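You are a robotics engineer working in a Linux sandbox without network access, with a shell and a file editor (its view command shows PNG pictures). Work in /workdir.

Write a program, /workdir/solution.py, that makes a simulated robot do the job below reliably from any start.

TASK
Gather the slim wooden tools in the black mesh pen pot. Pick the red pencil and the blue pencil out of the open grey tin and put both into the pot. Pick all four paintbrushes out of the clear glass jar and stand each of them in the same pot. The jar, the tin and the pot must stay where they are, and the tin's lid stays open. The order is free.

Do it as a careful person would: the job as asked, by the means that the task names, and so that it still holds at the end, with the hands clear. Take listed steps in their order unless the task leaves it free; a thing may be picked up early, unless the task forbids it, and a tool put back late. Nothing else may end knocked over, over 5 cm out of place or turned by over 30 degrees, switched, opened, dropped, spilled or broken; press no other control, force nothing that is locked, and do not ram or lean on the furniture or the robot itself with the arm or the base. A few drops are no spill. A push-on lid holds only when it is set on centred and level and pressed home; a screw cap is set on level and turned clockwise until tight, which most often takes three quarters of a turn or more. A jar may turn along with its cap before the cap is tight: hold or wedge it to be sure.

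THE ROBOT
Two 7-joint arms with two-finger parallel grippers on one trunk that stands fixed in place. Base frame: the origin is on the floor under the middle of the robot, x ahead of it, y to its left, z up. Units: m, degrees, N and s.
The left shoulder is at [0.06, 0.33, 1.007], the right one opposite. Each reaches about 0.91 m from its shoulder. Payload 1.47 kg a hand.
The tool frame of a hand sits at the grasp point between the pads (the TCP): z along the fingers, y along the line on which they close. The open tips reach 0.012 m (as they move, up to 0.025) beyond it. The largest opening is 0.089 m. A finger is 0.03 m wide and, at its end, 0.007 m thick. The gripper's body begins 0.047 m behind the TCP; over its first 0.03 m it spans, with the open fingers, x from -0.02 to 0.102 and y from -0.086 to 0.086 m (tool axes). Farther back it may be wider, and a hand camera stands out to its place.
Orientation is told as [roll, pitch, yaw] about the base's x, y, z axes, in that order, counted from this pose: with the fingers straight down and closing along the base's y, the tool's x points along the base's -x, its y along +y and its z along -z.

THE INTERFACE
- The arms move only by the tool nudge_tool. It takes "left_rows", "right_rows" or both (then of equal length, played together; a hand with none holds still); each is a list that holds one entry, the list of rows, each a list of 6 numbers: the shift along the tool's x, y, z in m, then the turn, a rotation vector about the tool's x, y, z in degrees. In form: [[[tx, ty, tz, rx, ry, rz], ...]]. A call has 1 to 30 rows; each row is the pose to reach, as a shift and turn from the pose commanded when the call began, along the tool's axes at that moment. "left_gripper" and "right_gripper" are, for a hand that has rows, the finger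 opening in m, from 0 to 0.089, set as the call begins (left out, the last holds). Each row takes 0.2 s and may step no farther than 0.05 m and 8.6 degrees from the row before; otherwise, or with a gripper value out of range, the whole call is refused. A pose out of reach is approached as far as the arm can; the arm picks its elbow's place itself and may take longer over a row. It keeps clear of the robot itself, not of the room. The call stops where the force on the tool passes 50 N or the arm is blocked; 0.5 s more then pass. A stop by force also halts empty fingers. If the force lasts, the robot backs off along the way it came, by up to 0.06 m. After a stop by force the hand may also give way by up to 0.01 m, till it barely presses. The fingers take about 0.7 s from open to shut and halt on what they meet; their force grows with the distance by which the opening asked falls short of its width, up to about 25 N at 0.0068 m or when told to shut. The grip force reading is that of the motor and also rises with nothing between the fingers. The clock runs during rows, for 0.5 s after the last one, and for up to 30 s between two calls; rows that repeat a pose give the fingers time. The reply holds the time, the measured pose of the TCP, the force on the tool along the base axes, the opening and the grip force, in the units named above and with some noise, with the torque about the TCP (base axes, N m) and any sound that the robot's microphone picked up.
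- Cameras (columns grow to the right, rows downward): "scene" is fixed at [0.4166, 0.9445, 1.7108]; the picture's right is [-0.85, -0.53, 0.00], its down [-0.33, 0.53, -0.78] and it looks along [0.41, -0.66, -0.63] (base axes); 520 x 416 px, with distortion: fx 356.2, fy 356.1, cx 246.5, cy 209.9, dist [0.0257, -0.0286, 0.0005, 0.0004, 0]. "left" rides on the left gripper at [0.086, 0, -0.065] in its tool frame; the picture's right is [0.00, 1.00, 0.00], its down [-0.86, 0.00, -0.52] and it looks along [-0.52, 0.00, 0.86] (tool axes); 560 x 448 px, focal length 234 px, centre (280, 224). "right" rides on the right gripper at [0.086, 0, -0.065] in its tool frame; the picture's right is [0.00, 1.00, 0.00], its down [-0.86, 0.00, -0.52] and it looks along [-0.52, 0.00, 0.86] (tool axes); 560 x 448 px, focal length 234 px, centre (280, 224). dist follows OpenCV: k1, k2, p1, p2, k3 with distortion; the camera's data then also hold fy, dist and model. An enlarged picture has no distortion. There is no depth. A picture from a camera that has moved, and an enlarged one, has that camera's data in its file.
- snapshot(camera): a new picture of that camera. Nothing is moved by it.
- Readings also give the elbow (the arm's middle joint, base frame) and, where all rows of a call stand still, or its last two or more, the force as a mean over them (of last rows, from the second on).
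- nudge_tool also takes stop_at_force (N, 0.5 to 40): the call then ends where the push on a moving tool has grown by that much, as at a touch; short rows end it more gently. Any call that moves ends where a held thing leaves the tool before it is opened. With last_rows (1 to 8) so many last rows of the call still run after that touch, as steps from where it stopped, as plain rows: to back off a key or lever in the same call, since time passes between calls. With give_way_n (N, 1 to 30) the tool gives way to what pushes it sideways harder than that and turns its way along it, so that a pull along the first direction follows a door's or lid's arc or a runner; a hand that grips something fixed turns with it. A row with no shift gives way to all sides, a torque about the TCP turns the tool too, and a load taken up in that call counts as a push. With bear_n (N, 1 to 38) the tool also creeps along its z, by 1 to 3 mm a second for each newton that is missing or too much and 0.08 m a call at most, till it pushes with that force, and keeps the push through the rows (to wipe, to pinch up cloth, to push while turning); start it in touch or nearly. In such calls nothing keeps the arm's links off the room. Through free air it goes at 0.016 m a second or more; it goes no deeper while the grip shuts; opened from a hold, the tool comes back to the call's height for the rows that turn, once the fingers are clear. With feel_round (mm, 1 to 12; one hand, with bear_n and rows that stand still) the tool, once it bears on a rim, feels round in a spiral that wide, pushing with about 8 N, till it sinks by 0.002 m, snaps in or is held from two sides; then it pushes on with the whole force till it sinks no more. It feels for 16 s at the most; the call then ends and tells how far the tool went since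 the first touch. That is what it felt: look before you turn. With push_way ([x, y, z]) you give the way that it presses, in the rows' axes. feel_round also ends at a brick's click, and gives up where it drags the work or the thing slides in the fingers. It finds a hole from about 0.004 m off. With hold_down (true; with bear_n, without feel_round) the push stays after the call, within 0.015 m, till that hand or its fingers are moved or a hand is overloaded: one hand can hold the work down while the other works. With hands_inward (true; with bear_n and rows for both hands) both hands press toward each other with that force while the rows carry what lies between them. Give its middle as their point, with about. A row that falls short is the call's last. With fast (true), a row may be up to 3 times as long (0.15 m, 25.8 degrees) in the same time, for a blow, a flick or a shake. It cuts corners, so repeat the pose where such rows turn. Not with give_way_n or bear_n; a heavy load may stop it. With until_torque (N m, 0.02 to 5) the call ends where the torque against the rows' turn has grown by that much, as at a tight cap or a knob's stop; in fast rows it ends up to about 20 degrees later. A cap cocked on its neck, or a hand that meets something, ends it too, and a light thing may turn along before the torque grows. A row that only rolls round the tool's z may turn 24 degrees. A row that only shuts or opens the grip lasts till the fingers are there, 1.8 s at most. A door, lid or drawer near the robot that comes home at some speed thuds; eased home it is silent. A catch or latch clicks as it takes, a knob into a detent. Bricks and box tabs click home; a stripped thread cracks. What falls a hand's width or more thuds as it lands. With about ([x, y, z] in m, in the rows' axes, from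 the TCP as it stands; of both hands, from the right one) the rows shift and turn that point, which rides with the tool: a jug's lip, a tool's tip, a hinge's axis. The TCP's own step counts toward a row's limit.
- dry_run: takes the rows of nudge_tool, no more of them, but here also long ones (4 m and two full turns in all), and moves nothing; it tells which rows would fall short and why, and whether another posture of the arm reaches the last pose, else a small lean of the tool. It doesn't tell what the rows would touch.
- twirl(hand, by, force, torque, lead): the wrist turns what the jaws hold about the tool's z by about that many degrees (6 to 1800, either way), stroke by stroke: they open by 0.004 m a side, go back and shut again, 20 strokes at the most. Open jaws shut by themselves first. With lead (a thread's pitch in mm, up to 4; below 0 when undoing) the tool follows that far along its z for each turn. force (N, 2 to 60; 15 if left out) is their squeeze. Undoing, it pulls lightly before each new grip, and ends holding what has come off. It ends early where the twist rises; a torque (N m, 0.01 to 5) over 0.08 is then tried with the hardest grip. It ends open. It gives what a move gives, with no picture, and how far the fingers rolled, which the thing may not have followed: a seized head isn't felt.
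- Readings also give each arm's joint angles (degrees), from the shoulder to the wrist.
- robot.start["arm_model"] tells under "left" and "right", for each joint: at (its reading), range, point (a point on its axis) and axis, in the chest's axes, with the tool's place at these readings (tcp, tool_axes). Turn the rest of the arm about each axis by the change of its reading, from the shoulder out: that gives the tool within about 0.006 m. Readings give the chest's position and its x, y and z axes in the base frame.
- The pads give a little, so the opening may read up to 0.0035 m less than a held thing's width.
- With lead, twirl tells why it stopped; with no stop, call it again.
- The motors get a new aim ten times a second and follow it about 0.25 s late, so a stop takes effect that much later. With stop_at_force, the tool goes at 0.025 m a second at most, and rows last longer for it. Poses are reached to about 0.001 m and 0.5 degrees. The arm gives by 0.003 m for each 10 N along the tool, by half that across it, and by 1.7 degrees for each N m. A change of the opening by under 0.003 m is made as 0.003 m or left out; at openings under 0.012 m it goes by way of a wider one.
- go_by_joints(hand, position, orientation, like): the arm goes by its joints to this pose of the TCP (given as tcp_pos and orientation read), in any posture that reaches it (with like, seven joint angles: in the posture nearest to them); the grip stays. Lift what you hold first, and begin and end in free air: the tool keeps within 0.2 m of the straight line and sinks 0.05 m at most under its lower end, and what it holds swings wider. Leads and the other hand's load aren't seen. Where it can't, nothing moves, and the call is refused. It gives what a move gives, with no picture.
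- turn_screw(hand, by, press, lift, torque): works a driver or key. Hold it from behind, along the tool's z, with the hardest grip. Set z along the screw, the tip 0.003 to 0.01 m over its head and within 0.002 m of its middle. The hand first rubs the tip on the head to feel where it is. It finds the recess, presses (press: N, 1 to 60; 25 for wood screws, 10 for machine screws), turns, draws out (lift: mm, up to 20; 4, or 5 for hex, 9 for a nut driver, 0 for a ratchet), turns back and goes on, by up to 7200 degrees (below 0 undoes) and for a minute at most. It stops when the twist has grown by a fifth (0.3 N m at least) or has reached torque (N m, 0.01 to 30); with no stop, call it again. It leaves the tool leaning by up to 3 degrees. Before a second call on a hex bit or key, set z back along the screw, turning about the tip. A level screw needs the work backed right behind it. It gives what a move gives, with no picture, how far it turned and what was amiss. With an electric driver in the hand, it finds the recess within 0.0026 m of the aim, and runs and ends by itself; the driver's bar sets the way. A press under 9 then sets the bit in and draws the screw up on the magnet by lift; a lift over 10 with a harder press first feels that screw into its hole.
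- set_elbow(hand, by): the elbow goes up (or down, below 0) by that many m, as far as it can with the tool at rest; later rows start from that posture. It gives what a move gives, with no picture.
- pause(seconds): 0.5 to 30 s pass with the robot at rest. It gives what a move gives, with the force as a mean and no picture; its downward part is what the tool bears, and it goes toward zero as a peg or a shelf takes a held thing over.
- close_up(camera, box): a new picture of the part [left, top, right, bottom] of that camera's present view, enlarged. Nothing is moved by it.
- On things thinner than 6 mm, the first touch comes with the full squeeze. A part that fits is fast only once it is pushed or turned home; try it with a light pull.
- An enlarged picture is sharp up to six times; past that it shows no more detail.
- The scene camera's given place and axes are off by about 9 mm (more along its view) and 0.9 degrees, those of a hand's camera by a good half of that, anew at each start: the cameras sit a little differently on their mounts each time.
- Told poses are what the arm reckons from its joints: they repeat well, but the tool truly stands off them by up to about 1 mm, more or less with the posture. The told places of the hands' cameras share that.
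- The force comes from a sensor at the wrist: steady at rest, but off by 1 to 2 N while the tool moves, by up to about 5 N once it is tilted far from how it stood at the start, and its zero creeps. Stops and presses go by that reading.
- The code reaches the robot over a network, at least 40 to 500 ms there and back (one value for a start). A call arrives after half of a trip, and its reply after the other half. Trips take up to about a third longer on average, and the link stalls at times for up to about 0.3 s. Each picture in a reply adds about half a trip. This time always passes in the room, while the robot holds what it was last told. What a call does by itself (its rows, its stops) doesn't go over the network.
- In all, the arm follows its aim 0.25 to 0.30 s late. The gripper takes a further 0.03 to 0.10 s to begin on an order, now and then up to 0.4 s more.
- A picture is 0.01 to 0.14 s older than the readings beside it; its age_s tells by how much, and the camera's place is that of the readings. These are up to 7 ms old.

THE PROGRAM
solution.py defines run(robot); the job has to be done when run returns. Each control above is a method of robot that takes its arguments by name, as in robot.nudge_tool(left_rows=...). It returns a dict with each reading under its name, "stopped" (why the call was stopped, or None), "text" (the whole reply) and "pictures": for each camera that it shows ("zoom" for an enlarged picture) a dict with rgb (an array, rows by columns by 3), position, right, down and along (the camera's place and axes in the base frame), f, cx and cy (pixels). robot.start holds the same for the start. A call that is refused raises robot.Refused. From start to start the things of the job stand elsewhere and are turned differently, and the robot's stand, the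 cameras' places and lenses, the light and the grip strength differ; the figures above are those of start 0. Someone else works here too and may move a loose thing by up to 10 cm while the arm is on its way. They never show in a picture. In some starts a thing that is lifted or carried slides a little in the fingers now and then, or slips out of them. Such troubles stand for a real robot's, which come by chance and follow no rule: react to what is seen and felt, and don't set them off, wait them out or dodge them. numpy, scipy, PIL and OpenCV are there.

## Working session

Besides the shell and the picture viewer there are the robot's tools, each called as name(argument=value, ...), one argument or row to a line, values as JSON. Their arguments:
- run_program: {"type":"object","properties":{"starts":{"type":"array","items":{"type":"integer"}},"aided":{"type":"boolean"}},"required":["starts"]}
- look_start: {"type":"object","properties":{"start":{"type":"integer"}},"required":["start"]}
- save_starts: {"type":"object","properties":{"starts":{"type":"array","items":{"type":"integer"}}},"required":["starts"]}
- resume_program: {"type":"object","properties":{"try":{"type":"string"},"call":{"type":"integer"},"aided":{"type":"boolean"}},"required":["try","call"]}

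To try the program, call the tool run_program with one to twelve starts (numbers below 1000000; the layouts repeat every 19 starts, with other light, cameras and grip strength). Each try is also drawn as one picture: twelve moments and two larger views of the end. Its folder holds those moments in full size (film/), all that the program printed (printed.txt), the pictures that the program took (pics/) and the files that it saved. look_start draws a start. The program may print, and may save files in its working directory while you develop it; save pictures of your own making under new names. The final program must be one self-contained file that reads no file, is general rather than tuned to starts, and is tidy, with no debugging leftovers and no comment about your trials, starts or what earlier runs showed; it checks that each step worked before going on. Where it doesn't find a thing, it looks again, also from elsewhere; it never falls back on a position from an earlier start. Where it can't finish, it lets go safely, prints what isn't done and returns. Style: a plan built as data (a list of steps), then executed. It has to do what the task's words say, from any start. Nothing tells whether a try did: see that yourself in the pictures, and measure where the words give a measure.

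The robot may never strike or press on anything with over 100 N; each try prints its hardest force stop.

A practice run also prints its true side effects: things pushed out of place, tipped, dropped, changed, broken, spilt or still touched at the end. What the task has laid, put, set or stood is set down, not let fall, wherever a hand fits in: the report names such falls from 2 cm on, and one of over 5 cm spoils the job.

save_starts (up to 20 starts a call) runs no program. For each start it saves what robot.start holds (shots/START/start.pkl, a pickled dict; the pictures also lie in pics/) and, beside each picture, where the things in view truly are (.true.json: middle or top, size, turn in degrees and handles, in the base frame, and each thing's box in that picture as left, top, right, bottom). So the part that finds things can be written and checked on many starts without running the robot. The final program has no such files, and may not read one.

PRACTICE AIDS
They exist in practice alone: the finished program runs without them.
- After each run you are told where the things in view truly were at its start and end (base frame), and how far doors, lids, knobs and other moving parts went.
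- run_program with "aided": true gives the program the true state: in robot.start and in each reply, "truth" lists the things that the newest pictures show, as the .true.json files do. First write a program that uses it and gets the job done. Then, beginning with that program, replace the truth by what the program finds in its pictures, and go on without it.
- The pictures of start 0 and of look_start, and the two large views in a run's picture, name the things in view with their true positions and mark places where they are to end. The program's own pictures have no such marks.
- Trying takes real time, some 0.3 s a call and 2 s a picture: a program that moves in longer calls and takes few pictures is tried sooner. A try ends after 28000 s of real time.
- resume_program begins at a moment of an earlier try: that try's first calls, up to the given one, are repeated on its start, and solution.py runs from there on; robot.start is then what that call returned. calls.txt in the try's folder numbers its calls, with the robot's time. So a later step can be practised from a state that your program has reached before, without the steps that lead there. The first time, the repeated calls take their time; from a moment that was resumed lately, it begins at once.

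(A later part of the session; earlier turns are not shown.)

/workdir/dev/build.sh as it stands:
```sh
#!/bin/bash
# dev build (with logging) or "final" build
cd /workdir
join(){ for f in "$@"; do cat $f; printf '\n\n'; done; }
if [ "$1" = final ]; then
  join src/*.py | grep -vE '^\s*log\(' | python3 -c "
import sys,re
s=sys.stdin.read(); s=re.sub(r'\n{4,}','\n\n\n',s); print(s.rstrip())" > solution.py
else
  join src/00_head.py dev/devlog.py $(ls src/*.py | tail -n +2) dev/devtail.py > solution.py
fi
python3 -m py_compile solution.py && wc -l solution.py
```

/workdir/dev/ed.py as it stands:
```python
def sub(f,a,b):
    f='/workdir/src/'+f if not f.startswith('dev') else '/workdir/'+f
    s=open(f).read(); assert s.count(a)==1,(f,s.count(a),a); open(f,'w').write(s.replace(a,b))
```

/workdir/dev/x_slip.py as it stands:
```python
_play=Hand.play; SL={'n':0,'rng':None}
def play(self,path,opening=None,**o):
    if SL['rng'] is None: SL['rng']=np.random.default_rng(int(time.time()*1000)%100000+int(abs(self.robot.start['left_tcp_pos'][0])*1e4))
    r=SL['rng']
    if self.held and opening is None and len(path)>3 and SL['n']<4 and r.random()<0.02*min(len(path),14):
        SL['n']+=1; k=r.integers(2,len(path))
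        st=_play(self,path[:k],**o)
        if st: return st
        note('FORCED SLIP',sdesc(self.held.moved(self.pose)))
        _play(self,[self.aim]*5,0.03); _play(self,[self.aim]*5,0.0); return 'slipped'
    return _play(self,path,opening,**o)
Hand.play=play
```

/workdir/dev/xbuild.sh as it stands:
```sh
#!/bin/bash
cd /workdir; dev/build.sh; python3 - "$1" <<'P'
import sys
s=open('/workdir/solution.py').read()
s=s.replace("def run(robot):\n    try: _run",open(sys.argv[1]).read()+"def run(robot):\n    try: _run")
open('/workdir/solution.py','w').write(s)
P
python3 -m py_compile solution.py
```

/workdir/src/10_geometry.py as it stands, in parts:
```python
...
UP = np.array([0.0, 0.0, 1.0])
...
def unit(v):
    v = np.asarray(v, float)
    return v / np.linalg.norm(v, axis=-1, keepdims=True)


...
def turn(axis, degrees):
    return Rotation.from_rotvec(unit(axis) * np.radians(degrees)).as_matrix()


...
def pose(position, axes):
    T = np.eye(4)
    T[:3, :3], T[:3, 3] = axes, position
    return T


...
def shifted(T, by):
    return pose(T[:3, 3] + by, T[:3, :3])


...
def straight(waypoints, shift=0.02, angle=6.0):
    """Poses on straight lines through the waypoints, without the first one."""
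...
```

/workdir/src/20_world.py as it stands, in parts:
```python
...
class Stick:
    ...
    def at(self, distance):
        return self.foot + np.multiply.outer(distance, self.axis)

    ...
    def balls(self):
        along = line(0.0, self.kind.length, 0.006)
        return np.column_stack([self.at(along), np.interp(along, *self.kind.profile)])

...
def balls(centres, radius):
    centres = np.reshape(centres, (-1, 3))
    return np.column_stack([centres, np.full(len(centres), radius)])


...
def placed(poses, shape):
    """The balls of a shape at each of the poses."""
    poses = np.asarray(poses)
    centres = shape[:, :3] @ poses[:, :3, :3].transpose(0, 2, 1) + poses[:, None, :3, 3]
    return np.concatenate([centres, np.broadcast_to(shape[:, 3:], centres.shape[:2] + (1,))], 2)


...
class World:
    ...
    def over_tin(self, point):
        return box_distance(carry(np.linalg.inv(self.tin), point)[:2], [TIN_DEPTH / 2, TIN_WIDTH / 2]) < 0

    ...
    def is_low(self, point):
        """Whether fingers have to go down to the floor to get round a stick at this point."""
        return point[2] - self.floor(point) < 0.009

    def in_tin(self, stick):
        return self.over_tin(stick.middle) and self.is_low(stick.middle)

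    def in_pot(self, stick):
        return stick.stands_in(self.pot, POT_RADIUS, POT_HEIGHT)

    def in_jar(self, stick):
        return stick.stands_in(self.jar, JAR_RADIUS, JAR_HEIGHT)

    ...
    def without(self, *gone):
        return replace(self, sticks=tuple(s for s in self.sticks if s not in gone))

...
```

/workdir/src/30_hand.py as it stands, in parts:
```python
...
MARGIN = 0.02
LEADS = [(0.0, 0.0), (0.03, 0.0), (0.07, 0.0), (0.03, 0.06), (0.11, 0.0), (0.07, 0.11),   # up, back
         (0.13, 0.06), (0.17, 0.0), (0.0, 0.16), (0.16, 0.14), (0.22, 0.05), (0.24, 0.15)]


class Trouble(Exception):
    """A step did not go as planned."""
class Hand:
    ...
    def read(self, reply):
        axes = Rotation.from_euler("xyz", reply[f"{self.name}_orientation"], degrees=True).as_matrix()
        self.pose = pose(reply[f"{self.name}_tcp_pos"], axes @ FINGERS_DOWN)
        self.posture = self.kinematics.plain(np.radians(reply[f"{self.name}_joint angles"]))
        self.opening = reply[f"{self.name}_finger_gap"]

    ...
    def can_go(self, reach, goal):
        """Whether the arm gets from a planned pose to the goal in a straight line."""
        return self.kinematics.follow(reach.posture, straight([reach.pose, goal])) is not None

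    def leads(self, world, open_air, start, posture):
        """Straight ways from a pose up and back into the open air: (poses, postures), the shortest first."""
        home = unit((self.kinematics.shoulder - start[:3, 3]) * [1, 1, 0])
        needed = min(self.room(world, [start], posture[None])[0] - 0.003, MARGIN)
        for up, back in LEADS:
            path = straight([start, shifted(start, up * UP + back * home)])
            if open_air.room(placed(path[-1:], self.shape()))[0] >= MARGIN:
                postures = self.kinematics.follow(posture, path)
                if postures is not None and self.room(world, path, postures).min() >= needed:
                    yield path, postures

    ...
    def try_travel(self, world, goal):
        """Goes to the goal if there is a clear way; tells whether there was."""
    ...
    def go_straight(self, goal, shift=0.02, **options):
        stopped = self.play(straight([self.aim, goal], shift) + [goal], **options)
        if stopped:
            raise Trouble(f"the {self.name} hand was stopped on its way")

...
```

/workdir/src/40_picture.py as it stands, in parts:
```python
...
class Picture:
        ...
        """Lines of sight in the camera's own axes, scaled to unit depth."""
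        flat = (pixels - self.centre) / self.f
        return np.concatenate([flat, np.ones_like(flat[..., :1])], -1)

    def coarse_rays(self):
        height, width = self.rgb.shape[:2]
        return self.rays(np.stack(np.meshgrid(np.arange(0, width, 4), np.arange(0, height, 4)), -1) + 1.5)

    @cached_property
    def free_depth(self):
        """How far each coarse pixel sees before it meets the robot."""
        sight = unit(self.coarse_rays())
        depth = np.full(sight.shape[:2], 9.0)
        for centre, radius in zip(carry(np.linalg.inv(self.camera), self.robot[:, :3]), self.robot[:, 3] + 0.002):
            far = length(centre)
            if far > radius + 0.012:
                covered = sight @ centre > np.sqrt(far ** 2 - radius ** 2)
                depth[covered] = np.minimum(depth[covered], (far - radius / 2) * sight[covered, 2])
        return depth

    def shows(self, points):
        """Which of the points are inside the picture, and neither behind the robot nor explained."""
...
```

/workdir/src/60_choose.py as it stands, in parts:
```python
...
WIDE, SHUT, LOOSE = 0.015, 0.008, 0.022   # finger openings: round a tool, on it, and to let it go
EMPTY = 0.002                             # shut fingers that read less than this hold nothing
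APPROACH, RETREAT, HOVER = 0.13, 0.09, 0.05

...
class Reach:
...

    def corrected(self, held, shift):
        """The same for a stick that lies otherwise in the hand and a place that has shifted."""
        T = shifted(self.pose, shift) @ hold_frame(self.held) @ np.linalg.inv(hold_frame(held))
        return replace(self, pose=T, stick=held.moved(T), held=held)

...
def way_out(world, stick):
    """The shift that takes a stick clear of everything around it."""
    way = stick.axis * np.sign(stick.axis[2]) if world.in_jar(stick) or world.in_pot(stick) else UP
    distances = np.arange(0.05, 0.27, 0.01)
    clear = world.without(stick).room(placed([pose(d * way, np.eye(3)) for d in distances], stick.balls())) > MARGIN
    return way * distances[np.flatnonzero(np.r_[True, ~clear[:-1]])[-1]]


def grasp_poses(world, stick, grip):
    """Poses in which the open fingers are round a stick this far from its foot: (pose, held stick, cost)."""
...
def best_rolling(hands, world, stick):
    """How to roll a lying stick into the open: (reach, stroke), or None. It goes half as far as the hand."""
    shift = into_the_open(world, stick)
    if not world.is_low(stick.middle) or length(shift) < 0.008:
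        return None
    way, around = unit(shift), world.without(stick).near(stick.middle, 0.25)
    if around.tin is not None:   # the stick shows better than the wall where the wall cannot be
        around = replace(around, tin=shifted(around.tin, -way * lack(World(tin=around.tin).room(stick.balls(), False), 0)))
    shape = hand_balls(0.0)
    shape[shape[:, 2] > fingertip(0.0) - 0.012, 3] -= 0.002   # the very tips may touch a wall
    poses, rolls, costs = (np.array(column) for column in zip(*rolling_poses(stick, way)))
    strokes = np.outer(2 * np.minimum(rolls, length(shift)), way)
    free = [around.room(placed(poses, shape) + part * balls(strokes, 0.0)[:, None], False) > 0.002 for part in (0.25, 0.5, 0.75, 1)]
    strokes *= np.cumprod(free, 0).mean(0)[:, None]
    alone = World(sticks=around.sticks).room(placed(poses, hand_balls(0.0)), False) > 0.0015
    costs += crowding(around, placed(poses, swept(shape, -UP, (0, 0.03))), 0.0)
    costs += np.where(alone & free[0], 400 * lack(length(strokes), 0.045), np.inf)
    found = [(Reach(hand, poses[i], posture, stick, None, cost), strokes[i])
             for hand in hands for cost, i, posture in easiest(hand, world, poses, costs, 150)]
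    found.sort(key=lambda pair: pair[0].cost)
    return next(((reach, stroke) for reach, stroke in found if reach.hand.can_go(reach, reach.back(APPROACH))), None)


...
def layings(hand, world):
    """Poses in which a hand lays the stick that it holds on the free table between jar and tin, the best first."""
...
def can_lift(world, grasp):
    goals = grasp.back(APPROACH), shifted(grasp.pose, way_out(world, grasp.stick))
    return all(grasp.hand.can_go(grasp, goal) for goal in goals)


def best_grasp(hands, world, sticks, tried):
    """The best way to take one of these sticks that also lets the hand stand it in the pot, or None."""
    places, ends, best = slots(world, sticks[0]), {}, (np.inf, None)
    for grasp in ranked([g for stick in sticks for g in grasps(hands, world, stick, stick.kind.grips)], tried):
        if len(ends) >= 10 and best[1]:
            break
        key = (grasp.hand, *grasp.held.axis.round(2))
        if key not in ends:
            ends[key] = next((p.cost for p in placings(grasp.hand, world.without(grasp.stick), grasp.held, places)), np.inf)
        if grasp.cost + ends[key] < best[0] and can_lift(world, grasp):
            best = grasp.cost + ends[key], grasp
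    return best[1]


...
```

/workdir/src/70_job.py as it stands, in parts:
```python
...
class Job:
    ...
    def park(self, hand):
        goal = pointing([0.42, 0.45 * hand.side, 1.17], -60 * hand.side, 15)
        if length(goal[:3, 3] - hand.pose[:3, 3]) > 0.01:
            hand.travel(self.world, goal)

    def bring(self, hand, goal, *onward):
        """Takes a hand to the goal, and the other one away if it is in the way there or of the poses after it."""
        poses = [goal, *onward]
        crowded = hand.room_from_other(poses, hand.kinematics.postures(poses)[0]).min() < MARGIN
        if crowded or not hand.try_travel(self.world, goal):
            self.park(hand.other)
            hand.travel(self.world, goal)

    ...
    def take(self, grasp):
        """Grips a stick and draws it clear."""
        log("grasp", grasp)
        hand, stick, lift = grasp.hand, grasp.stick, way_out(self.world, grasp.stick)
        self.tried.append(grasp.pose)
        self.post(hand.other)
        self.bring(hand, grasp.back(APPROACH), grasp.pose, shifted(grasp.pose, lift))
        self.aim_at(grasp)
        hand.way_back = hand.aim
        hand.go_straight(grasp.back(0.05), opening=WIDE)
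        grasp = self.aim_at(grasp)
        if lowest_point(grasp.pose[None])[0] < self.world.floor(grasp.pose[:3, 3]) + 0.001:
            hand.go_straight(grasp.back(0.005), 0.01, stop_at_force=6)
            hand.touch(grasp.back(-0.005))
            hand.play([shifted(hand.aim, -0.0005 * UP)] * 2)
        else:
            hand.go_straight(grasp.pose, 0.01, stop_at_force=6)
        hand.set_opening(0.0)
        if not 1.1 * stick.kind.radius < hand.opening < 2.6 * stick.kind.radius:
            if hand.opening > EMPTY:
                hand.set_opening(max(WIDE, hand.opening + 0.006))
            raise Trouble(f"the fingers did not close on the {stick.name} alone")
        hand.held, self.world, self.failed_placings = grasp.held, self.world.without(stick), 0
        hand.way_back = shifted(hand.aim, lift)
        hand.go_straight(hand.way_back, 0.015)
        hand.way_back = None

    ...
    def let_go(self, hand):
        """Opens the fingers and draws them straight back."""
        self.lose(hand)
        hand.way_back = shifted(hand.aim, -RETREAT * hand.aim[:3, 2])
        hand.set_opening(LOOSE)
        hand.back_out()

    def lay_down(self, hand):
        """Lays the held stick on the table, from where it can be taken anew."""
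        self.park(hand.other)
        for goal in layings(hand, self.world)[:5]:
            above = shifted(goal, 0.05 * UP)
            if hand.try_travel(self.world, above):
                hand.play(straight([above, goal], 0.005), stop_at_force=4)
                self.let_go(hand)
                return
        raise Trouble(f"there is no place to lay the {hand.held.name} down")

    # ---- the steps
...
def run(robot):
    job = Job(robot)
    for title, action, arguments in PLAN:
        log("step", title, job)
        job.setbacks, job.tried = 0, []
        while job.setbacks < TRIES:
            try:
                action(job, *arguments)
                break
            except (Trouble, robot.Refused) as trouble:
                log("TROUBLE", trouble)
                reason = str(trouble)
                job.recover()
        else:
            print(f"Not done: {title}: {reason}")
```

```bash
cd /workdir; cat src/55_sticks.py; cat dev/devlog.py dev/devtail.py; cat dev/t_nr.py dev/sum.sh dev/sl.sh
```

```text
# ---------------------------------------------------------------- finding pencils and brushes

CLEAR_ENOUGH = 0.4


def stripe_score(pictures, material, stations, radii, feet, axes):
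    """How well a stripe of a material shows at these stations on each line, from 0 to 1."""
    radius = radii[:, None]
    points = feet[:, None] + stations[:, None] * axes[:, None]
    total, weight = 0.0, 0.0
    for p in pictures:
        pixels, step = sideways(p, points, axes[:, None])
        edge = radius + 0.001 + 1.5 * p.range / p.f
        left, right, *inside = (pick(p.maps[material], pixels + step * offset)
                                for offset in (-edge, edge, -0.6 * radius, 0.0, 0.6 * radius))
        ridge = np.mean(inside, 0) - 0.4 * np.minimum(left, right) - 0.3 * (left + right)   # it may have one neighbour
        side_on = length(np.cross(unit(points - p.camera[:3, 3]), axes[:, None]))
        share = p.shows(points) * side_on * radii / radii.sum()
        total, weight = total + (ridge * share).sum(1), weight + share.sum(1)
    return total / np.maximum(weight, 0.3 * min(len(pictures), 3))


def paint_score(pictures, kind, colour, feet, axes):
    stations = np.linspace(kind.paint[0] + 0.004, kind.paint[1] - 0.004, 24)
    return stripe_score(pictures, colour, stations, np.interp(stations, *kind.profile), feet, axes)


def head_score(pictures, feet, axes):
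    material, begin, end = BRUSH.mark
    return stripe_score(pictures, material, np.linspace(begin + 0.002, end - 0.002, 6), np.linspace(0.0035, 0.002, 6), feet, axes)


def stick_score(pictures, kind, colour, feet, axes):
    """The shafts of pencils and brushes are much alike, and run together in a bunch; the heads stand apart."""
    paint = paint_score(pictures, kind, colour, feet, axes)
    return paint + 0.4 * head_score(pictures, feet, axes) if kind is BRUSH else paint


def slide_into_place(pictures, stick, reach, either_way):
    """The stick moved along its own line to where its ends are seen, and how well they fit."""
    kind, cell = stick.kind, 0.001
    marks = np.arange(-reach - 0.02, kind.length + reach + 0.02, cell)
    points = stick.at(marks)[:, None]

    def profile(material):
        def ridge(p):
            pixels, step = sideways(p, points, stick.axis)
            left, middle, right = (pick(p.maps[material], pixels + step * k * 0.007) for k in (-1, 0, 1))
            return middle - np.minimum(left, right) - 0.3
        return average(pictures, points, ridge, 0.5 * len(pictures))

    own = np.arange(-0.02, kind.length + 0.02, cell)
    painted = (own > kind.paint[0]) & (own < kind.paint[1])
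    material, begin, end = kind.mark
    templates = [(profile(stick.colour), np.where(painted, np.interp(own, *kind.profile) / kind.radius, -1.0)),
                 (profile(material), 2.0 * ((own > begin) & (own < end)))]
    fits = [sum(np.correlate(seen, template[::way], "valid") for seen, template in templates)
            for way in ((1, -1) if either_way else (1,))]
    way, shift = np.unravel_index(np.argmax(fits), np.shape(fits))
    return replace(stick, foot=stick.at(shift * cell - reach + way * kind.length), axis=stick.axis * (1 - 2 * way))


def align_stick(pictures, stick, step, within=None):
    """The stick moved sideways onto the shaft that the pictures show, square to `within` if that is given."""
    ways = np.array(across(stick.axis) if within is None else [unit(np.cross(within, stick.axis))])
    neck = stick.at(stick.kind.paint[1])

    def lines(values):
        feet = stick.foot + values[:, :len(ways)] @ ways
        return feet, unit(neck + values[:, len(ways):] @ ways - feet)
    best, score = climb(lambda v: stick_score(pictures, stick.kind, stick.colour, *lines(v)),
                        np.zeros(2 * len(ways)), np.full(2 * len(ways), step), 3)
    (foot,), (axis,) = lines(best[None])
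    return replace(stick, foot=foot, axis=axis, score=score)


def fit_stick(pictures, stick, within=None, reach=0.02, either_way=False):
    """The stick near this one that the pictures show best."""
    for step in (0.002, 0.001):
        stick = align_stick(pictures, slide_into_place(pictures, stick, reach, either_way), step, within)
    return stick


def fit_in_hand(pictures, hand, slide):
    """How the stick now lies between the pads, in the tool frame; it may have swung there, and slid this far."""
    held, pads = hand.held, UP * (fingertip(hand.opening) - 0.008)
    grip = (pads - held.foot) @ held.axis
    swings, depths = lattice(np.arange(-60, 60.1, 1.0), np.arange(-0.016, 0.0161, 0.002), [0]).reshape(-1, 3).T[:2]
    axes = Rotation.from_rotvec(np.outer(swings, [0, 1, 0]), degrees=True).apply(held.axis)
    feet = held.at(grip) + np.outer(depths, UP) - grip * axes
    feet, axes = carry(hand.pose, feet), axes @ hand.pose[:3, :3].T
    best = (paint_score(pictures, held.kind, held.colour, feet, axes) - 0.002 * np.abs(swings)).argmax()
    stick = fit_stick(pictures, replace(held, foot=feet[best], axis=axes[best]), hand.pose[:3, 1], slide)
    return stick.moved(np.linalg.inv(hand.pose))


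def likely_lines(points, weights, count):
    """Lines through many of the points, as (a point, direction); the best first."""
    chance = np.random.default_rng(0)
    for _ in range(count):
        if len(points) < 12:
            return
        some = chance.permutation(len(points))[:1500]
        a, b = points[chance.choice(some, (2, 600))]
        apart = length(b - a) > 0.03
        if not apart.any():
            return
        a, ways = a[apart], unit((b - a)[apart])
        offsets = points[some] - a[:, None]
        along = np.einsum("lpi,li->lp", offsets, ways)
        near = ((offsets ** 2).sum(-1) - along ** 2 < 0.004 ** 2) & (np.abs(along) < 0.15)
        best = (near @ weights[some]).argmax()
        members = points[some][near[best]]
        centre = members.mean(0)
        way = np.linalg.svd(members - centre, full_matrices=False)[2][0]
        yield centre, way
        rest = (length(np.cross(points - centre, way)) > 0.007) | (length(points - centre) > 0.15)
        points, weights = points[rest], weights[rest]


def cloud(pictures, space, material):
    """The points of a space at which the pictures agree best that there is this material, and their votes."""
    seen = np.array([p.sample(p.maps[material], space) for p in pictures])
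    some = seen.sum(0) > 0.6 * min(2, len(pictures))
    space, seen = space[some], seen[:, some]
    shown = np.array([p.shows(space) for p in pictures])
    votes = (seen * shown).sum(0) / np.maximum(shown.sum(0), min(2, len(pictures)))
    likely = votes > max(0.45, np.sort(votes)[-4000:].min(initial=1))
    return space[likely], votes[likely]


def brush_guesses(pictures, colour, handles, heads):
    """Brushes on the best of many lines from a cloud of handle points to a cloud of bristle points."""
    if not len(handles[0]) or not len(heads[0]):
        return []
    chance = np.random.default_rng(0)
    low, high = (points[chance.choice(len(points), 30000, p=votes ** 6 / (votes ** 6).sum())]
                 for points, votes in (handles, heads))
    apart = np.flatnonzero(np.abs(length(high - low) - 0.13) < 0.06)[:1500]
    if not len(apart):
        return []
    axes = unit(high[apart] - low[apart])
    feet = high[apart] - np.mean(BRUSH.mark[1:]) * axes
    best = np.argsort(-stick_score(pictures, BRUSH, colour, feet, axes))[:2]
    return [Stick(BRUSH, colour, feet[i], axes[i]) for i in best]


def convincing(pictures, stick):
    feet, axes = stick.foot[None], stick.axis[None]
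    paint, head = paint_score(pictures, stick.kind, stick.colour, feet, axes)[0], head_score(pictures, feet, axes)[0]
    log("fit", stick, paint, head)
    return paint > CLEAR_ENOUGH and (stick.kind is PENCIL or head > 0.25)


def likely_sticks(pictures, space, kind, colour, within):
    """Sticks of this kind and colour that the pictures show in a space; several may be the same one."""
    points, votes = shafts = cloud(pictures, space, colour)
    if kind is BRUSH:
        guesses = brush_guesses(pictures, colour, shafts, cloud(pictures, space, "bristle"))
        fits = [fit_stick(pictures, guess, within) for guess in guesses]
    else:
        fits = [fit_stick(pictures, Stick(kind, colour, centre - way * kind.length / 2, way), within, 0.09, True)
                for centre, way in likely_lines(points, votes ** 3, 2)]
    return [stick for stick in fits if convincing(pictures, stick)]


def find_sticks(pictures, space, wanted, within=None):
    """Up to one stick for each wanted (kind, colour) in a space; each claims its pixels, the brushes first."""
    found = []
    for kind in (BRUSH, PENCIL):
        colours = [colour for sort, colour in wanted if sort is kind]
        while fits := [stick for colour in dict.fromkeys(colours)
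                       for stick in likely_sticks(pictures, space, kind, colour, within)]:
            best = max(fits, key=lambda stick: stick.score)
            found.append(best)
            colours.remove(best.colour)
            pictures = [p.apart_from(best) for p in pictures]
    return found


def column(base, radius, low, high, cell=0.002):
    """Points that fill an upright cylinder."""
    span = np.arange(-radius, radius, cell)
    points = lattice(span, span, np.arange(low, high, 2 * cell)).reshape(-1, 3)
    return base + points[length(points[:, :2]) < radius]
import pickle, time, atexit
LOGF=open('log.txt','w'); T0=time.time(); META={'pics':[],'events':[]}; TRUTH={}; CTX={'step':''}
def note(*a):
    print(*a,file=LOGF); LOGF.flush()
def mm(v): return np.round(1000*np.asarray(v,float)).astype(int).tolist()
def sdesc(s): return '%s %.2f foot%s mid%s lean %.0f to %.0f'%(s.name,s.score,mm(s.foot),mm(s.middle),angle_between(s.axis,UP),azimuth_of(s.axis))
def hdesc(h):
    grip=-h.foot[0]/h.axis[0]; return 'grip %.1f slant %.1f way %d depth %.1f'%(1000*grip,-np.degrees(np.arcsin(h.axis[2])),np.sign(h.axis[0]),1000*(fingertip(0.008)-h.at(grip)[2]))
def rdesc(g):
    z=g.pose[:3,2]
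    return '%s c=%.1f at %s head %.0f down %.0f q=%s | %s | %s'%(g.hand.name,g.cost,mm(g.pose[:3,3]),azimuth_of(z),-np.degrees(np.arcsin(z[2])),np.degrees(g.posture).round().astype(int).tolist(),hdesc(g.held),sdesc(g.stick))
def truth():
    t=TRUTH.get('now')
    if t: note('      truth',' '.join('%s%s%s'%(x['name'].split()[-1],mm(x.get('centre',x.get('top'))),x.get('tilt','')) for x in t if x['name'] in('pencil','art brush','pen pot','brush jar','cash tin')))
def plain(s): return (s.kind.name,s.colour,s.foot,s.axis,s.score)
def save():
    pickle.dump(META,open('meta.pkl','wb'))
def log(what,*a):
    if what=='play':
        hand,reply,goal=a
        m=step_between(goal,hand.pose)
        extra=' '.join(l for l in reply['text'].split('\n') if 'sound' in l.lower() or 'hear' in l.lower())
        note('    play',hand.name[0],'t=%.1f'%reply['time_s'],mm(reply[hand.name+'_tcp_pos']),'miss %.1f %.1f'%(1000*length(m[:3]),length(m[3:])),'gap',hand.opening,'F',reply[hand.name+'_wrist_force'],np.round(reply[hand.name+'_joint angles']).astype(int).tolist(),reply['stopped'] or '',extra)
    elif what=='picture':
        p=a[0]; h=p.hand
        if not getattr(h.robot,'_wrapped',False):
            pass
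        META['pics'].append(dict(hand=h.name,told=p.told,f=p.f,centre=p.centre,robot=p.robot.astype(np.float32),range=p.range,tool=h.pose,opening=h.opening,step=CTX['step'],truth=TRUTH.get('now')))
    elif what=='step':
        CTX['step']=a[0]; note('== %s (real %.0f s, pic %d)'%(a[0],time.time()-T0,len(META['pics']))); CTX['job']=a[1]
    elif what=='survey':
        table,pot,ps,jar,js,tin,ts=a
        note('  survey table %.4f pot %s %.2f bunch %s %.3f tin %s %.2f'%(table,mm(pot),ps,mm(jar),js,None if tin is None else mm(tin[:3,3]),ts))
        META['table']=table; META['hands']={h.name:(h.mount_error,h.cast) for h in CTX['job'].hands}
    elif what=='vessel':
        note('  vessel',a[0].__name__,mm(a[1]),'%.2f'%a[2],'pic',len(META['pics']))
    elif what=='sticks':
        for s in a[1]: note('  seen in',a[0],sdesc(s))
        truth()
        w=CTX['job'].world
        META['events'].append(dict(what=a[0],pic=len(META['pics']),n=CTX.get('n'),found=[plain(s) for s in a[1]],known=[plain(s) for s in w.sticks],pot=w.pot,jar=w.jar,tin=w.tin)); save()
    elif what in('grasp','placing'):
        note(' ',what,rdesc(a[0]),'(real %.0f)'%(time.time()-T0))
    elif what=='raking': note('  raking',a[0].hand.name,'%.1f'%a[0].cost,mm(a[0].pose[:3,3]),np.degrees(a[0].posture).round().tolist())
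    elif what=='aim':
        note('  aim %.2f side %.1f along %.1f'%(a[0].score,1000*a[1],1000*a[2]),'pic',len(META['pics']))
    elif what=='load':
        hand,held,base,c=a
        note('  load',hdesc(held),'|',sdesc(held.moved(hand.pose)),'| pot',mm(base),'%.2f'%c,'pic',len(META['pics'])); truth()
        w=CTX['job'].world
        META['events'].append(dict(what='load',pic=len(META['pics']),hand=hand.name,pose=hand.pose,opening=hand.opening,before=plain(hand.held),found=[plain(held)],known=[plain(s) for s in w.sticks],pot=base,jar=w.jar,tin=w.tin)); save()
    elif what=='noroute':
        hand,w,goal=a
        META['events'].append(dict(what='noroute',pic=len(META['pics']),hand=hand.name,goal=goal,known=[plain(s) for s in w.sticks],pot=w.pot,jar=w.jar,tin=w.tin,table=w.table,
            hands={h.name:(h.aim,h.posture,h.opening,h.held and plain(h.held)) for h in (hand,hand.other)})); save()
    elif what=='looked': CTX['n']=len(a[0])
    elif what in('calibration','fit'): pass
    else: note(' ',what,*a)
class Spy:
    def __init__(s,r): s._r=r; s.start=r.start; s.Refused=r.Refused
    def __getattr__(s,n):
        f=getattr(s._r,n)
        def g(**k):
            out=f(**k)
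            if out.get('pictures') and 'truth' in out: TRUTH['now']=out['truth']
            if n in('nudge_tool','set_elbow'):
                odd=[l for l in out['text'].split('\n') if not l.startswith(('time_s','left','right','chest','stopped','truth'))]
                if n=='set_elbow': note('    ELBOW',round(k['by'],3))
                if odd: note('    TEXT',' / '.join(odd)[:300])
            return out
        return g
_run=run
def run(robot):
    try: _run(Spy(robot))
    finally:
        save(); note('end real %.0f s'%(time.time()-T0))
exec(open('/workdir/dev/rl.py').read())
exec(open('/workdir/dev/t_g.py').read().split("if __name__")[0].split('\n',1)[1])
d=sys.argv[1]; r=Run(d); k=int(d.split('start')[1])%19; hands={h.name:h for h in mkhands(k)}
for e in r.events:
    if e['what']=='noroute':
        w=World(e['table'],e['pot'],e['jar'],e['tin'],tuple(st(t) for t in e['known']))
        for n,(aim,q,op,held) in e['hands'].items():
            h=hands[n]; h.aim=h.pose=aim; h.posture=q; h.opening=op; h.held=held and st(held)
        h=hands[e['hand']]; goal=e['goal']
        (q,),(s,)=h.kinematics.postures([goal])
        print('pic',e['pic'],h.name,'from',mm(h.pose[:3,3]),np.degrees(h.posture).round(),'to',mm(goal[:3,3]),np.degrees(q).round(),'strain %.1f'%s,'held',bool(h.held),'other',mm(h.other.pose[:3,3]))
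        print(' room',h.room(w,[h.aim,goal],np.array([h.posture,q])),'other',h.room_from_other([h.aim,goal],np.array([h.posture,q])))
        import time; t0=time.time(); p=h.route(w,goal,q); print(' route',p is not None and len(p),'%.1f s'%(time.time()-t0), p and max(T[2,3] for T in p))
#!/bin/bash
# summary of runs: troubles and durations
for d in "$@"; do echo "## $d $(tail -1 $d/log.txt)"; grep -nE 'TROUBLE|^== |left the tool' $d/log.txt | awk '/== /{s=$0;next}{if(s)print s; s=""; print}' | dev/lg.sh | cut -c1-170; done
for d in "$@"; do echo "## $d $(tail -1 $d/log.txt)"; grep -E '^==|FORCED|TROUBLE|around|stroke|left the' $d/log.txt | sed -E 's/\(real.*//; s/foot\[[0-9, -]*\] //; s/seen in around/ ar/; s/ +/ /g; s/ lean / l/; s/play.*left the tool.*/REAL SLIP/' | awk '{if($0==p)n++; else {if(n)printf " x%d",n+1; n=0; if(/^==/)printf "\n"; printf " |%s",$0}; p=$0}' | cut -c1-${W:-700}; echo; done
```

```bash
cd /workdir; cat > /tmp/e.py <<'E'
exec(open('/workdir/dev/ed.py').read())
sub('30_hand.py','''        home = unit((self.kinematics.shoulder - start[:3, 3]) * [1, 1, 0])
        needed = min(self.room(world, [start], posture[None])[0] - 0.003, MARGIN)
        for up, back in LEADS:
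            path = straight([start, shifted(start, up * UP + back * home)])
''','''        shoulder = self.kinematics.shoulder
        home = unit((shoulder - start[:3, 3]) * [1, 1, 0])
        needed = min(self.room(world, [start], posture[None])[0] - 0.003, MARGIN)
        ends = [shifted(start, up * UP + back * home) for up, back in LEADS]
        ends += [pose(shoulder, turn(np.cross(UP, home), angle)) @ shifted(start, -shoulder) for angle in ARM_RAISES]
        for end in ends:
            path = straight([start, end])
''')
sub('30_hand.py','''(0.22, 0.05), (0.24, 0.15)]
''','''(0.22, 0.05), (0.24, 0.15)]
ARM_RAISES = (8, 14, 20)   # an arm that is stretched out can still turn up about its shoulder
''')
sub('60_choose.py','''    """The shift that takes a stick clear of everything around it."""
    way = stick.axis * np.sign(stick.axis[2]) if world.in_jar(stick) or world.in_pot(stick) else UP
    distances = np.arange(0.05, 0.27, 0.01)
    clear = world.without(stick).room(placed([pose(d * way, np.eye(3)) for d in distances], stick.balls())) > MARGIN
    return way * distances[np.flatnonzero(np.r_[True, ~clear[:-1]])[-1]]
''','''    """The shift that takes a stick clear of everything around it."""
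    standing = world.in_jar(stick) or world.in_pot(stick)
    way = stick.axis * np.sign(stick.axis[2]) if standing else UP
    distances = np.arange(0.05, 0.27 if standing else 0.13, 0.01)
    room = world.without(stick).room(placed([pose(d * way, np.eye(3)) for d in distances], stick.balls()))
    tight = room[:-1] < min(MARGIN, room.max())
    return way * distances[np.flatnonzero(np.r_[True, tight])[-1]]
''')
sub('20_world.py','''        return self.over_tin(stick.middle) and self.is_low(stick.middle)
''','''        ends = stick.at(np.array([0.006, stick.kind.length - 0.006]))
        return all(self.over_tin(end) and self.is_low(end) for end in ends)
''')
E
python3 /tmp/e.py; dev/build.sh; python3 dev/t_st.py; python3 dev/t_nr.py runs/022_start40 | head -20
```

```text
1931 solution.py
runs/022_start38 blue brush 1.28 foot[834, -155, 801] mid[721, -148, 804] lean 89 to 176 pot [579, -203, 800] jar [675, -261, 800] tin [671, 219, 800]
  grip 20 [814, -153, 802] poses 90 reached 0 lift 0  [0, 0, 50]
  grip 38 [796, -152, 802] poses 70 reached 0 lift 0  [0, 0, 50]
  grip 56 [777, -151, 803] poses 56 reached 0 lift 0  [0, 0, 50]
  grip 74 [759, -150, 803] poses 53 reached 4 lift 0 r c=10.9 head 98 down 84 q=[12, 69, 2, 32, 5, 79, 15] [0, 0, 50]
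  grip 93 [741, -149, 803] poses 44 reached 11 lift 0 r c=6.4 head 176 down 89 q=[15, 63, -1, 44, 1, 75, 18] [0, 0, 50]
  grip 111 [723, -148, 804] poses 29 reached 2 lift 0 r c=9.7 head -102 down 82 q=[19, 60, -3, 47, -4, 77, 22] [0, 0, 50]
  grip 129 [705, -146, 804] poses 19 reached 1 lift 0 r c=13.7 head 146 down 75 q=[11, 72, 3, 26, 8, 93, 15] [0, 0, 50]
  grip 147 [687, -145, 804] poses 12 reached 4 lift 0 r c=7.6 head 176 down 77 q=[14, 65, 1, 38, 4, 90, 18] [0, 0, 50]
  grip 165 [669, -144, 805] poses 6 reached 0 lift 0  [0, 0, 50]
  roll [0, 0, 0]
runs/022_start41 red pencil 0.83 foot[702, 122, 805] mid[777, 164, 805] lean 90 to 29 pot [645, 78, 801] jar [675, -210, 801] tin [670, 269, 801]
  grip 20 [719, 132, 805] poses 0 reached 0 lift 0  [0, 0, 120]
  grip 40 [737, 141, 805] poses 0 reached 0 lift 0  [0, 0, 120]
  grip 60 [754, 151, 805] poses 9 reached 0 lift 0  [0, 0, 120]
  grip 80 [771, 161, 805] poses 19 reached 0 lift 0  [0, 0, 120]
  grip 99 [789, 170, 805] poses 29 reached 0 lift 0  [0, 0, 120]
  grip 119 [806, 180, 805] poses 40 reached 0 lift 0  [0, 0, 120]
  grip 139 [824, 189, 805] poses 51 reached 0 lift 0  [0, 0, 120]
  grip 159 [841, 199, 805] poses 60 reached 0 lift 0  [0, 0, 120]
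  roll [13, -23, 0]
runs/022_start40 blue pencil 0.83 foot[697, 137, 806] mid[775, 175, 805] lean 91 to 26 pot [662, 21, 800] jar [626, -160, 800] tin [621, 319, 800]
  grip 20 [715, 146, 806] poses 82 reached 36 lift 28 l c=5.1 head -154 down 89 q=[17, 52, -2, 62, 2, 66, 41] [0, 0, 50]
  grip 40 [733, 154, 806] poses 80 reached 30 lift 22 l c=5.2 head -154 down 89 q=[15, 57, -2, 54, 2, 70, 40] [0, 0, 50]
  grip 60 [751, 163, 806] poses 80 reached 20 lift 16 l c=5.4 head -154 down 89 q=[14, 64, -2, 41, 2, 76, 39] [0, 0, 50]
  grip 80 [769, 172, 805] poses 80 reached 12 lift 10 l c=7.5 head 26 down 79 q=[18, 54, -5, 61, -4, 56, 43] [0, 0, 50]
  grip 99 [786, 181, 805] poses 82 reached 8 lift 4 l c=7.6 head 26 down 79 q=[16, 59, -5, 52, -3, 60, 42] [0, 0, 50]
  grip 119 [804, 189, 805] poses 86 reached 4 lift 0 l c=7.8 head 26 down 79 q=[15, 67, -5, 38, -3, 66, 40] [0, 0, 50]
  grip 139 [822, 198, 805] poses 90 reached 0 lift 0  [0, 0, 50]
  grip 159 [840, 207, 804] poses 90 reached 0 lift 0  [0, 0, 50]
  roll [0, 0, 0]
pic 80 left from [797, 186, 877] [ 24.  69. -40.  33.  31.  75.  31.] to [745, 43, 1060] [ 49.  38. -18.  77. -74.  57. 100.] strain 2.1 held True other [420, -450, 1170]
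 room [0.0178 0.0101] other [0.4705 0.2799]
 route 21 0.2 s 1.08757303618882
pic 83 left from [797, 186, 877] [ 24.  69. -40.  33.  31.  75.  31.] to [711, 37, 1063] [ 50.  33. -13.  87. -90.  65. 112.] strain 2.8 held True other [420, -450, 1170]
 room [0.0178 0.0226] other [0.4705 0.288 ]
 route 24 0.2 s 1.09108775197635
pic 86 left from [797, 186, 877] [ 24.  69. -40.  33.  31.  75.  31.] to [695, 44, 1064] [ 49.  30. -10.  92. -94.  69. 119.] strain 3.0 held True other [420, -450, 1170]
 room [0.0178 0.0296] other [0.4705 0.2982]
 route 31 0.2 s 1.136137820911429
```

```bash
cd /workdir; cat > /tmp/e.py <<'E'
exec(open('/workdir/dev/ed.py').read())
sub('60_choose.py','''    def corrected(self, held, shift):''','''    @cached_property
    def approach(self):
        """How far back along the fingers the arm gets, up to the distance from which it likes to go in."""
        return next((d for d in (APPROACH, 0.09, NEAR) if self.hand.can_go(self, self.back(d))), 0.0)

    def corrected(self, held, shift):''')
sub('60_choose.py','''APPROACH, RETREAT, HOVER = 0.13, 0.09, 0.05''','''APPROACH, NEAR, RETREAT, HOVER = 0.13, 0.05, 0.09, 0.05''')
sub('60_choose.py','''if reach.hand.can_go(reach, reach.back(APPROACH))), None)''','''if reach.approach == APPROACH), None)''')
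sub('60_choose.py','''    goals = grasp.back(APPROACH), shifted(grasp.pose, way_out(world, grasp.stick))
    return all(grasp.hand.can_go(grasp, goal) for goal in goals)
''','''    return grasp.approach > 0 and grasp.hand.can_go(grasp, shifted(grasp.pose, way_out(world, grasp.stick)))
''')
sub('60_choose.py','''        if grasp.cost + ends[key] < best[0] and can_lift(world, grasp):''','''        if grasp.cost + ends[key] < best[0] and grasp.approach == APPROACH and can_lift(world, grasp):''')
sub('70_job.py','''        self.bring(hand, grasp.back(APPROACH), grasp.pose, shifted(grasp.pose, lift))''','''        self.bring(hand, grasp.back(grasp.approach), grasp.pose, shifted(grasp.pose, lift))''')
sub('70_job.py','''        hand.go_straight(grasp.back(0.05), opening=WIDE)''','''        hand.go_straight(grasp.back(NEAR), opening=WIDE)''')
E
python3 /tmp/e.py; dev/build.sh; python3 dev/t_st.py | head -12; cat dev/t_g.py | head -40; cat dev/rl.py
```

```text
1935 solution.py
runs/022_start38 blue brush 1.28 foot[834, -155, 801] mid[721, -148, 804] lean 89 to 176 pot [579, -203, 800] jar [675, -261, 800] tin [671, 219, 800]
  grip 20 [814, -153, 802] poses 90 reached 0 lift 0  [0, 0, 50]
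  grip 38 [796, -152, 802] poses 70 reached 0 lift 0  [0, 0, 50]
  grip 56 [777, -151, 803] poses 56 reached 0 lift 0  [0, 0, 50]
  grip 74 [759, -150, 803] poses 53 reached 4 lift 0 r c=10.9 head 98 down 84 q=[12, 69, 2, 32, 5, 79, 15] [0, 0, 50]
  grip 93 [741, -149, 803] poses 44 reached 11 lift 5 r c=6.4 head 176 down 89 q=[15, 63, -1, 44, 1, 75, 18] [0, 0, 50]
  grip 111 [723, -148, 804] poses 29 reached 2 lift 2 r c=9.7 head -102 down 82 q=[19, 60, -3, 47, -4, 77, 22] [0, 0, 50]
  grip 129 [705, -146, 804] poses 19 reached 1 lift 0 r c=13.7 head 146 down 75 q=[11, 72, 3, 26, 8, 93, 15] [0, 0, 50]
  grip 147 [687, -145, 804] poses 12 reached 4 lift 0 r c=7.6 head 176 down 77 q=[14, 65, 1, 38, 4, 90, 18] [0, 0, 50]
  grip 165 [669, -144, 805] poses 6 reached 0 lift 0  [0, 0, 50]
  roll [0, 0, 0]
runs/022_start41 red pencil 0.83 foot[702, 122, 805] mid[777, 164, 805] lean 90 to 29 pot [645, 78, 801] jar [675, -210, 801] tin [670, 269, 801]
exec(open('/workdir/dev/off.py').read())
mm=lambda v:np.round(1000*np.asarray(v)).astype(int).tolist()
def layout(k):
    out={}
    for f in glob.glob(f'/workdir/shots/{k}/pics/*.true.json'):
        d=json.load(open(f)); d=d if isinstance(d,list) else d.get('things',d)
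        for t in d: out.setdefault(t['name'],set()).add(tuple(t.get('centre',t.get('top'))[:2]))
    pot=min(out['pen pot']) if 'pen pot' in out else (0.607,0.13)
    if 'cash tin' in out: tin=np.array(min(out['cash tin']))
    elif 'pencil' in out: tin=np.array(max(out['pencil']))
    elif 'brush jar' in out: tin=np.array(min(out['brush jar']))-[.003,-.48]
    else: tin=np.array(min(out['art brush']))-[.006,-.02]-[.003,-.48]
    tin=np.r_[np.round((tin-[.022,.02])/.05)*.05+[.022,.02],.8]; jar=tin+[.003,-.48,0]
    st=[Stick(PENCIL,'blue',tin+[0,.0865,.006],np.array([0,-1.,0])),Stick(PENCIL,'red',tin+[-.034,.0865,.006],np.array([0,-1.,0]))]
    for c,a,b in [('red',(4,-12,13),(8,-24,178)),('black',(13,-5,14),(20,-17,179)),('blue',(13,5,14),(25,3,178)),('red',(-7,9,13),(24,15,175))]:
        st.append(Stick(BRUSH,c,jar+np.array(a)/1000,unit(np.subtract(b,a))))
    return World(.8,np.r_[pot,.8],jar,pose(tin,np.eye(3)),tuple(st))
def mkhands(k):
    r=types.SimpleNamespace(start=pickle.load(open(f'/workdir/shots/{k}/start.pkl','rb')))
    L,R=Hand(r,'left'),Hand(r,'right'); L.other,R.other=R,L
    return L,R
def desc(g):
    z=g.pose[:3,2]
    return '%s c=%.1f head %.0f down %.0f q=%s'%(g.hand.name[0],g.cost,azimuth_of(z),-np.degrees(np.arcsin(z[2])),np.degrees(g.posture).round().astype(int).tolist())
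def hdesc(h):
    grip=-h.foot[0]/h.axis[0]; return 'grip %.0f slant %.0f way %d depth %.0f'%(1000*grip,-np.degrees(np.arcsin(h.axis[2])),np.sign(h.axis[0]),1000*(fingertip(SHUT)-h.at(grip)[2]))
if __name__=='__main__':
  for k in map(int,sys.argv[1:]):
    w=layout(k); hands=mkhands(k); print('layout',k,'pot',w.pot,'tin',w.tin[:2,3])
    for n in range(6):
        t0=time.time()
        todo=[s for s in w.sticks if not w.in_pot(s)]
        todo=[s for s in todo if s.kind is todo[0].kind][:1 if n<2 else 9]
        g=best_grasp(hands,w,todo,[])
        if g is None: print('  none'); break
        t1=time.time(); w2=w.without(g.stick)
        p=next(placings(g.hand,w2,g.held,slots(w2,g.stick)))
        print('  %-11s %.0fs'%(g.stick.name,t1-t0),hdesc(g.held),desc(g),'pinch %.1f'%pinching(w2,g.pose[None])[0],'room %.1f out %.0f'%(1000*w2.room(placed([g.pose],hand_balls(WIDE)),False)[0],1000*length(way_out(w,g.stick))),'\n        ->',desc(p),'lean %.0f to %.0f'%(angle_between(p.stick.axis,UP),azimuth_of(p.stick.axis)),'room %.1f %.1f'%(1000*w2.room(placed([p.pose],hand_balls(LOOSE)))[0],1000*World(sticks=w2.sticks).room(p.stick.balls()[None],False)[0]))
        s=p.stick; mouth=s.at((POT_HEIGHT-.007)/s.axis[2]); d=unit((s.axis*[1,1,0]))
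        s=replace(s,foot=s.foot-.003*UP,axis=unit(mouth+.008*d-s.foot+.003*UP))
# loader for dev runs with meta.pkl
exec(open('/workdir/dev/off.py').read())
from PIL import Image
KINDS={'pencil':PENCIL,'brush':BRUSH}
def st(t): return Stick(KINDS[t[0]],*t[1:])
mm=lambda v:np.round(1000*np.asarray(v,float)).astype(int).tolist()
def sdesc(s): return '%s %.2f foot%s mid%s lean %.0f to %.0f'%(s.name,s.score,mm(s.foot),mm(s.middle),angle_between(s.axis,UP),azimuth_of(s.axis))
class Run:
    def __init__(s,d):
        s.d=d; s.meta=pickle.load(open(d+'/meta.pkl','rb')); s.events=s.meta['events']; s.table=s.meta['table']
        s.files=[f for f in sorted(glob.glob(d+'/pics/*.png'),key=lambda f:int(os.path.basename(f).split('_')[0])) if not os.path.basename(f).startswith('000_')]
        s.hands={}
        for n,(m,c) in s.meta['hands'].items():
            h=FH(n); h.mount_error=m; h.cast=c; s.hands[n]=h
    def pic(s,i):
        p=dict(s.meta['pics'][i]); p['rgb']=np.array(Image.open(s.files[i]).convert('RGB')); p['tag']=p['step']
        P=mkpic(p,s.hands); P.robot=P.robot.astype(float); P.truth=p['truth']; return P
    def pics(s,a,b): return [s.pic(i) for i in range(a,b)]
def truths(p,name): return [np.array(t['centre']) for t in (p.truth or []) if t['name']==name and 'centre' in t]
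```

```bash
cd /workdir; cat > /tmp/e.py <<'E'
exec(open('/workdir/dev/ed.py').read())
sub('70_job.py','''        """Lays the held stick on the table, from where it can be taken anew."""
        self.park(hand.other)
        for goal in layings(hand, self.world)[:5]:
            above = shifted(goal, 0.05 * UP)
            if hand.try_travel(self.world, above):
                hand.play(straight([above, goal], 0.005), stop_at_force=4)
                self.let_go(hand)
                return
        raise Trouble(f"there is no place to lay the {hand.held.name} down")
''','''        """Lays the held stick on the free table, from where it can be taken anew; failing that, on what is under it."""
        self.park(hand.other)
        reached = (goal for goal in layings(hand, self.world)[:5] if hand.try_travel(self.world, shifted(goal, 0.05 * UP)))
        goal = next(reached, shifted(hand.aim, (self.world.table - hand.aim[2, 3]) * UP))
        hand.play(straight([hand.aim, goal], 0.005), stop_at_force=4)
        self.let_go(hand)
''')
sub('70_job.py','''except (Trouble, robot.Refused) as trouble:''','''except (Trouble, robot.Refused, ValueError) as trouble:''')
E
python3 /tmp/e.py; dev/xbuild.sh dev/x_slip.py; timeout 500 python3 dev/t_g.py 3 | head -20
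```

```text
1932 solution.py
layout 3 pot [0.647 0.079 0.8  ] tin [0.672 0.27 ]
  blue pencil 2s grip 128 slant 0 way -1 depth 4 l c=4.0 head 180 down 90 q=[15, 38, -7, 88, 6, 55, 96] pinch 0.0 room 7.8 out 80 
        -> l c=2.3 head 23 down 27 q=[40, 26, -6, 106, -86, 46, -58] lean 27 to 23 room 7.8 115.9
  red pencil  2s grip 128 slant 0 way -1 depth 4 l c=7.4 head 180 down 86 q=[15, 34, -7, 92, 5, 58, 96] pinch 0.0 room 2.2 out 80 
        -> l c=2.7 head 29 down 26 q=[40, 25, -5, 108, -84, 53, -55] lean 26 to 29 room 6.9 12.3
  red brush   7s grip 168 slant 12 way -1 depth 4 r c=5.0 head 43 down 10 q=[-5, 13, -1, 124, 115, 55, 43] pinch 0.0 room 6.7 out 250 
        -> r c=2.9 head -3 down 39 q=[43, 33, -7, 88, -60, 32, -94] lean 27 to -3 room 10.0 1.2
  black brush 7s grip 168 slant 36 way 1 depth 6 r c=1.7 head 80 down 32 q=[-18, 32, 11, 85, 55, 73, -107] pinch 0.0 room 8.8 out 220 
        -> r c=3.1 head 57 down 50 q=[19, 34, 16, 84, 20, 27, -25] lean 19 to 6 room 9.0 1.4
  blue brush  6s grip 180 slant 12 way -1 depth 4 r c=4.2 head 85 down 12 q=[-20, 42, 12, 79, 70, 86, 64] pinch 0.0 room 7.8 out 240 
        -> r c=4.2 head -10 down 31 q=[44, 26, -6, 98, -77, 39, -50] lean 29 to -64 room 30.4 0.4
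  red brush   5s grip 168 slant 36 way 1 depth 6 r c=1.0 head -23 down 45 q=[26, 14, -9, 108, -53, 33, 73] pinch 0.0 room 13.1 out 170 
        -> r c=3.2 head 48 down 53 q=[27, 31, 10, 88, 7, 25, -14] lean 17 to 32 room 16.7 2.2
```

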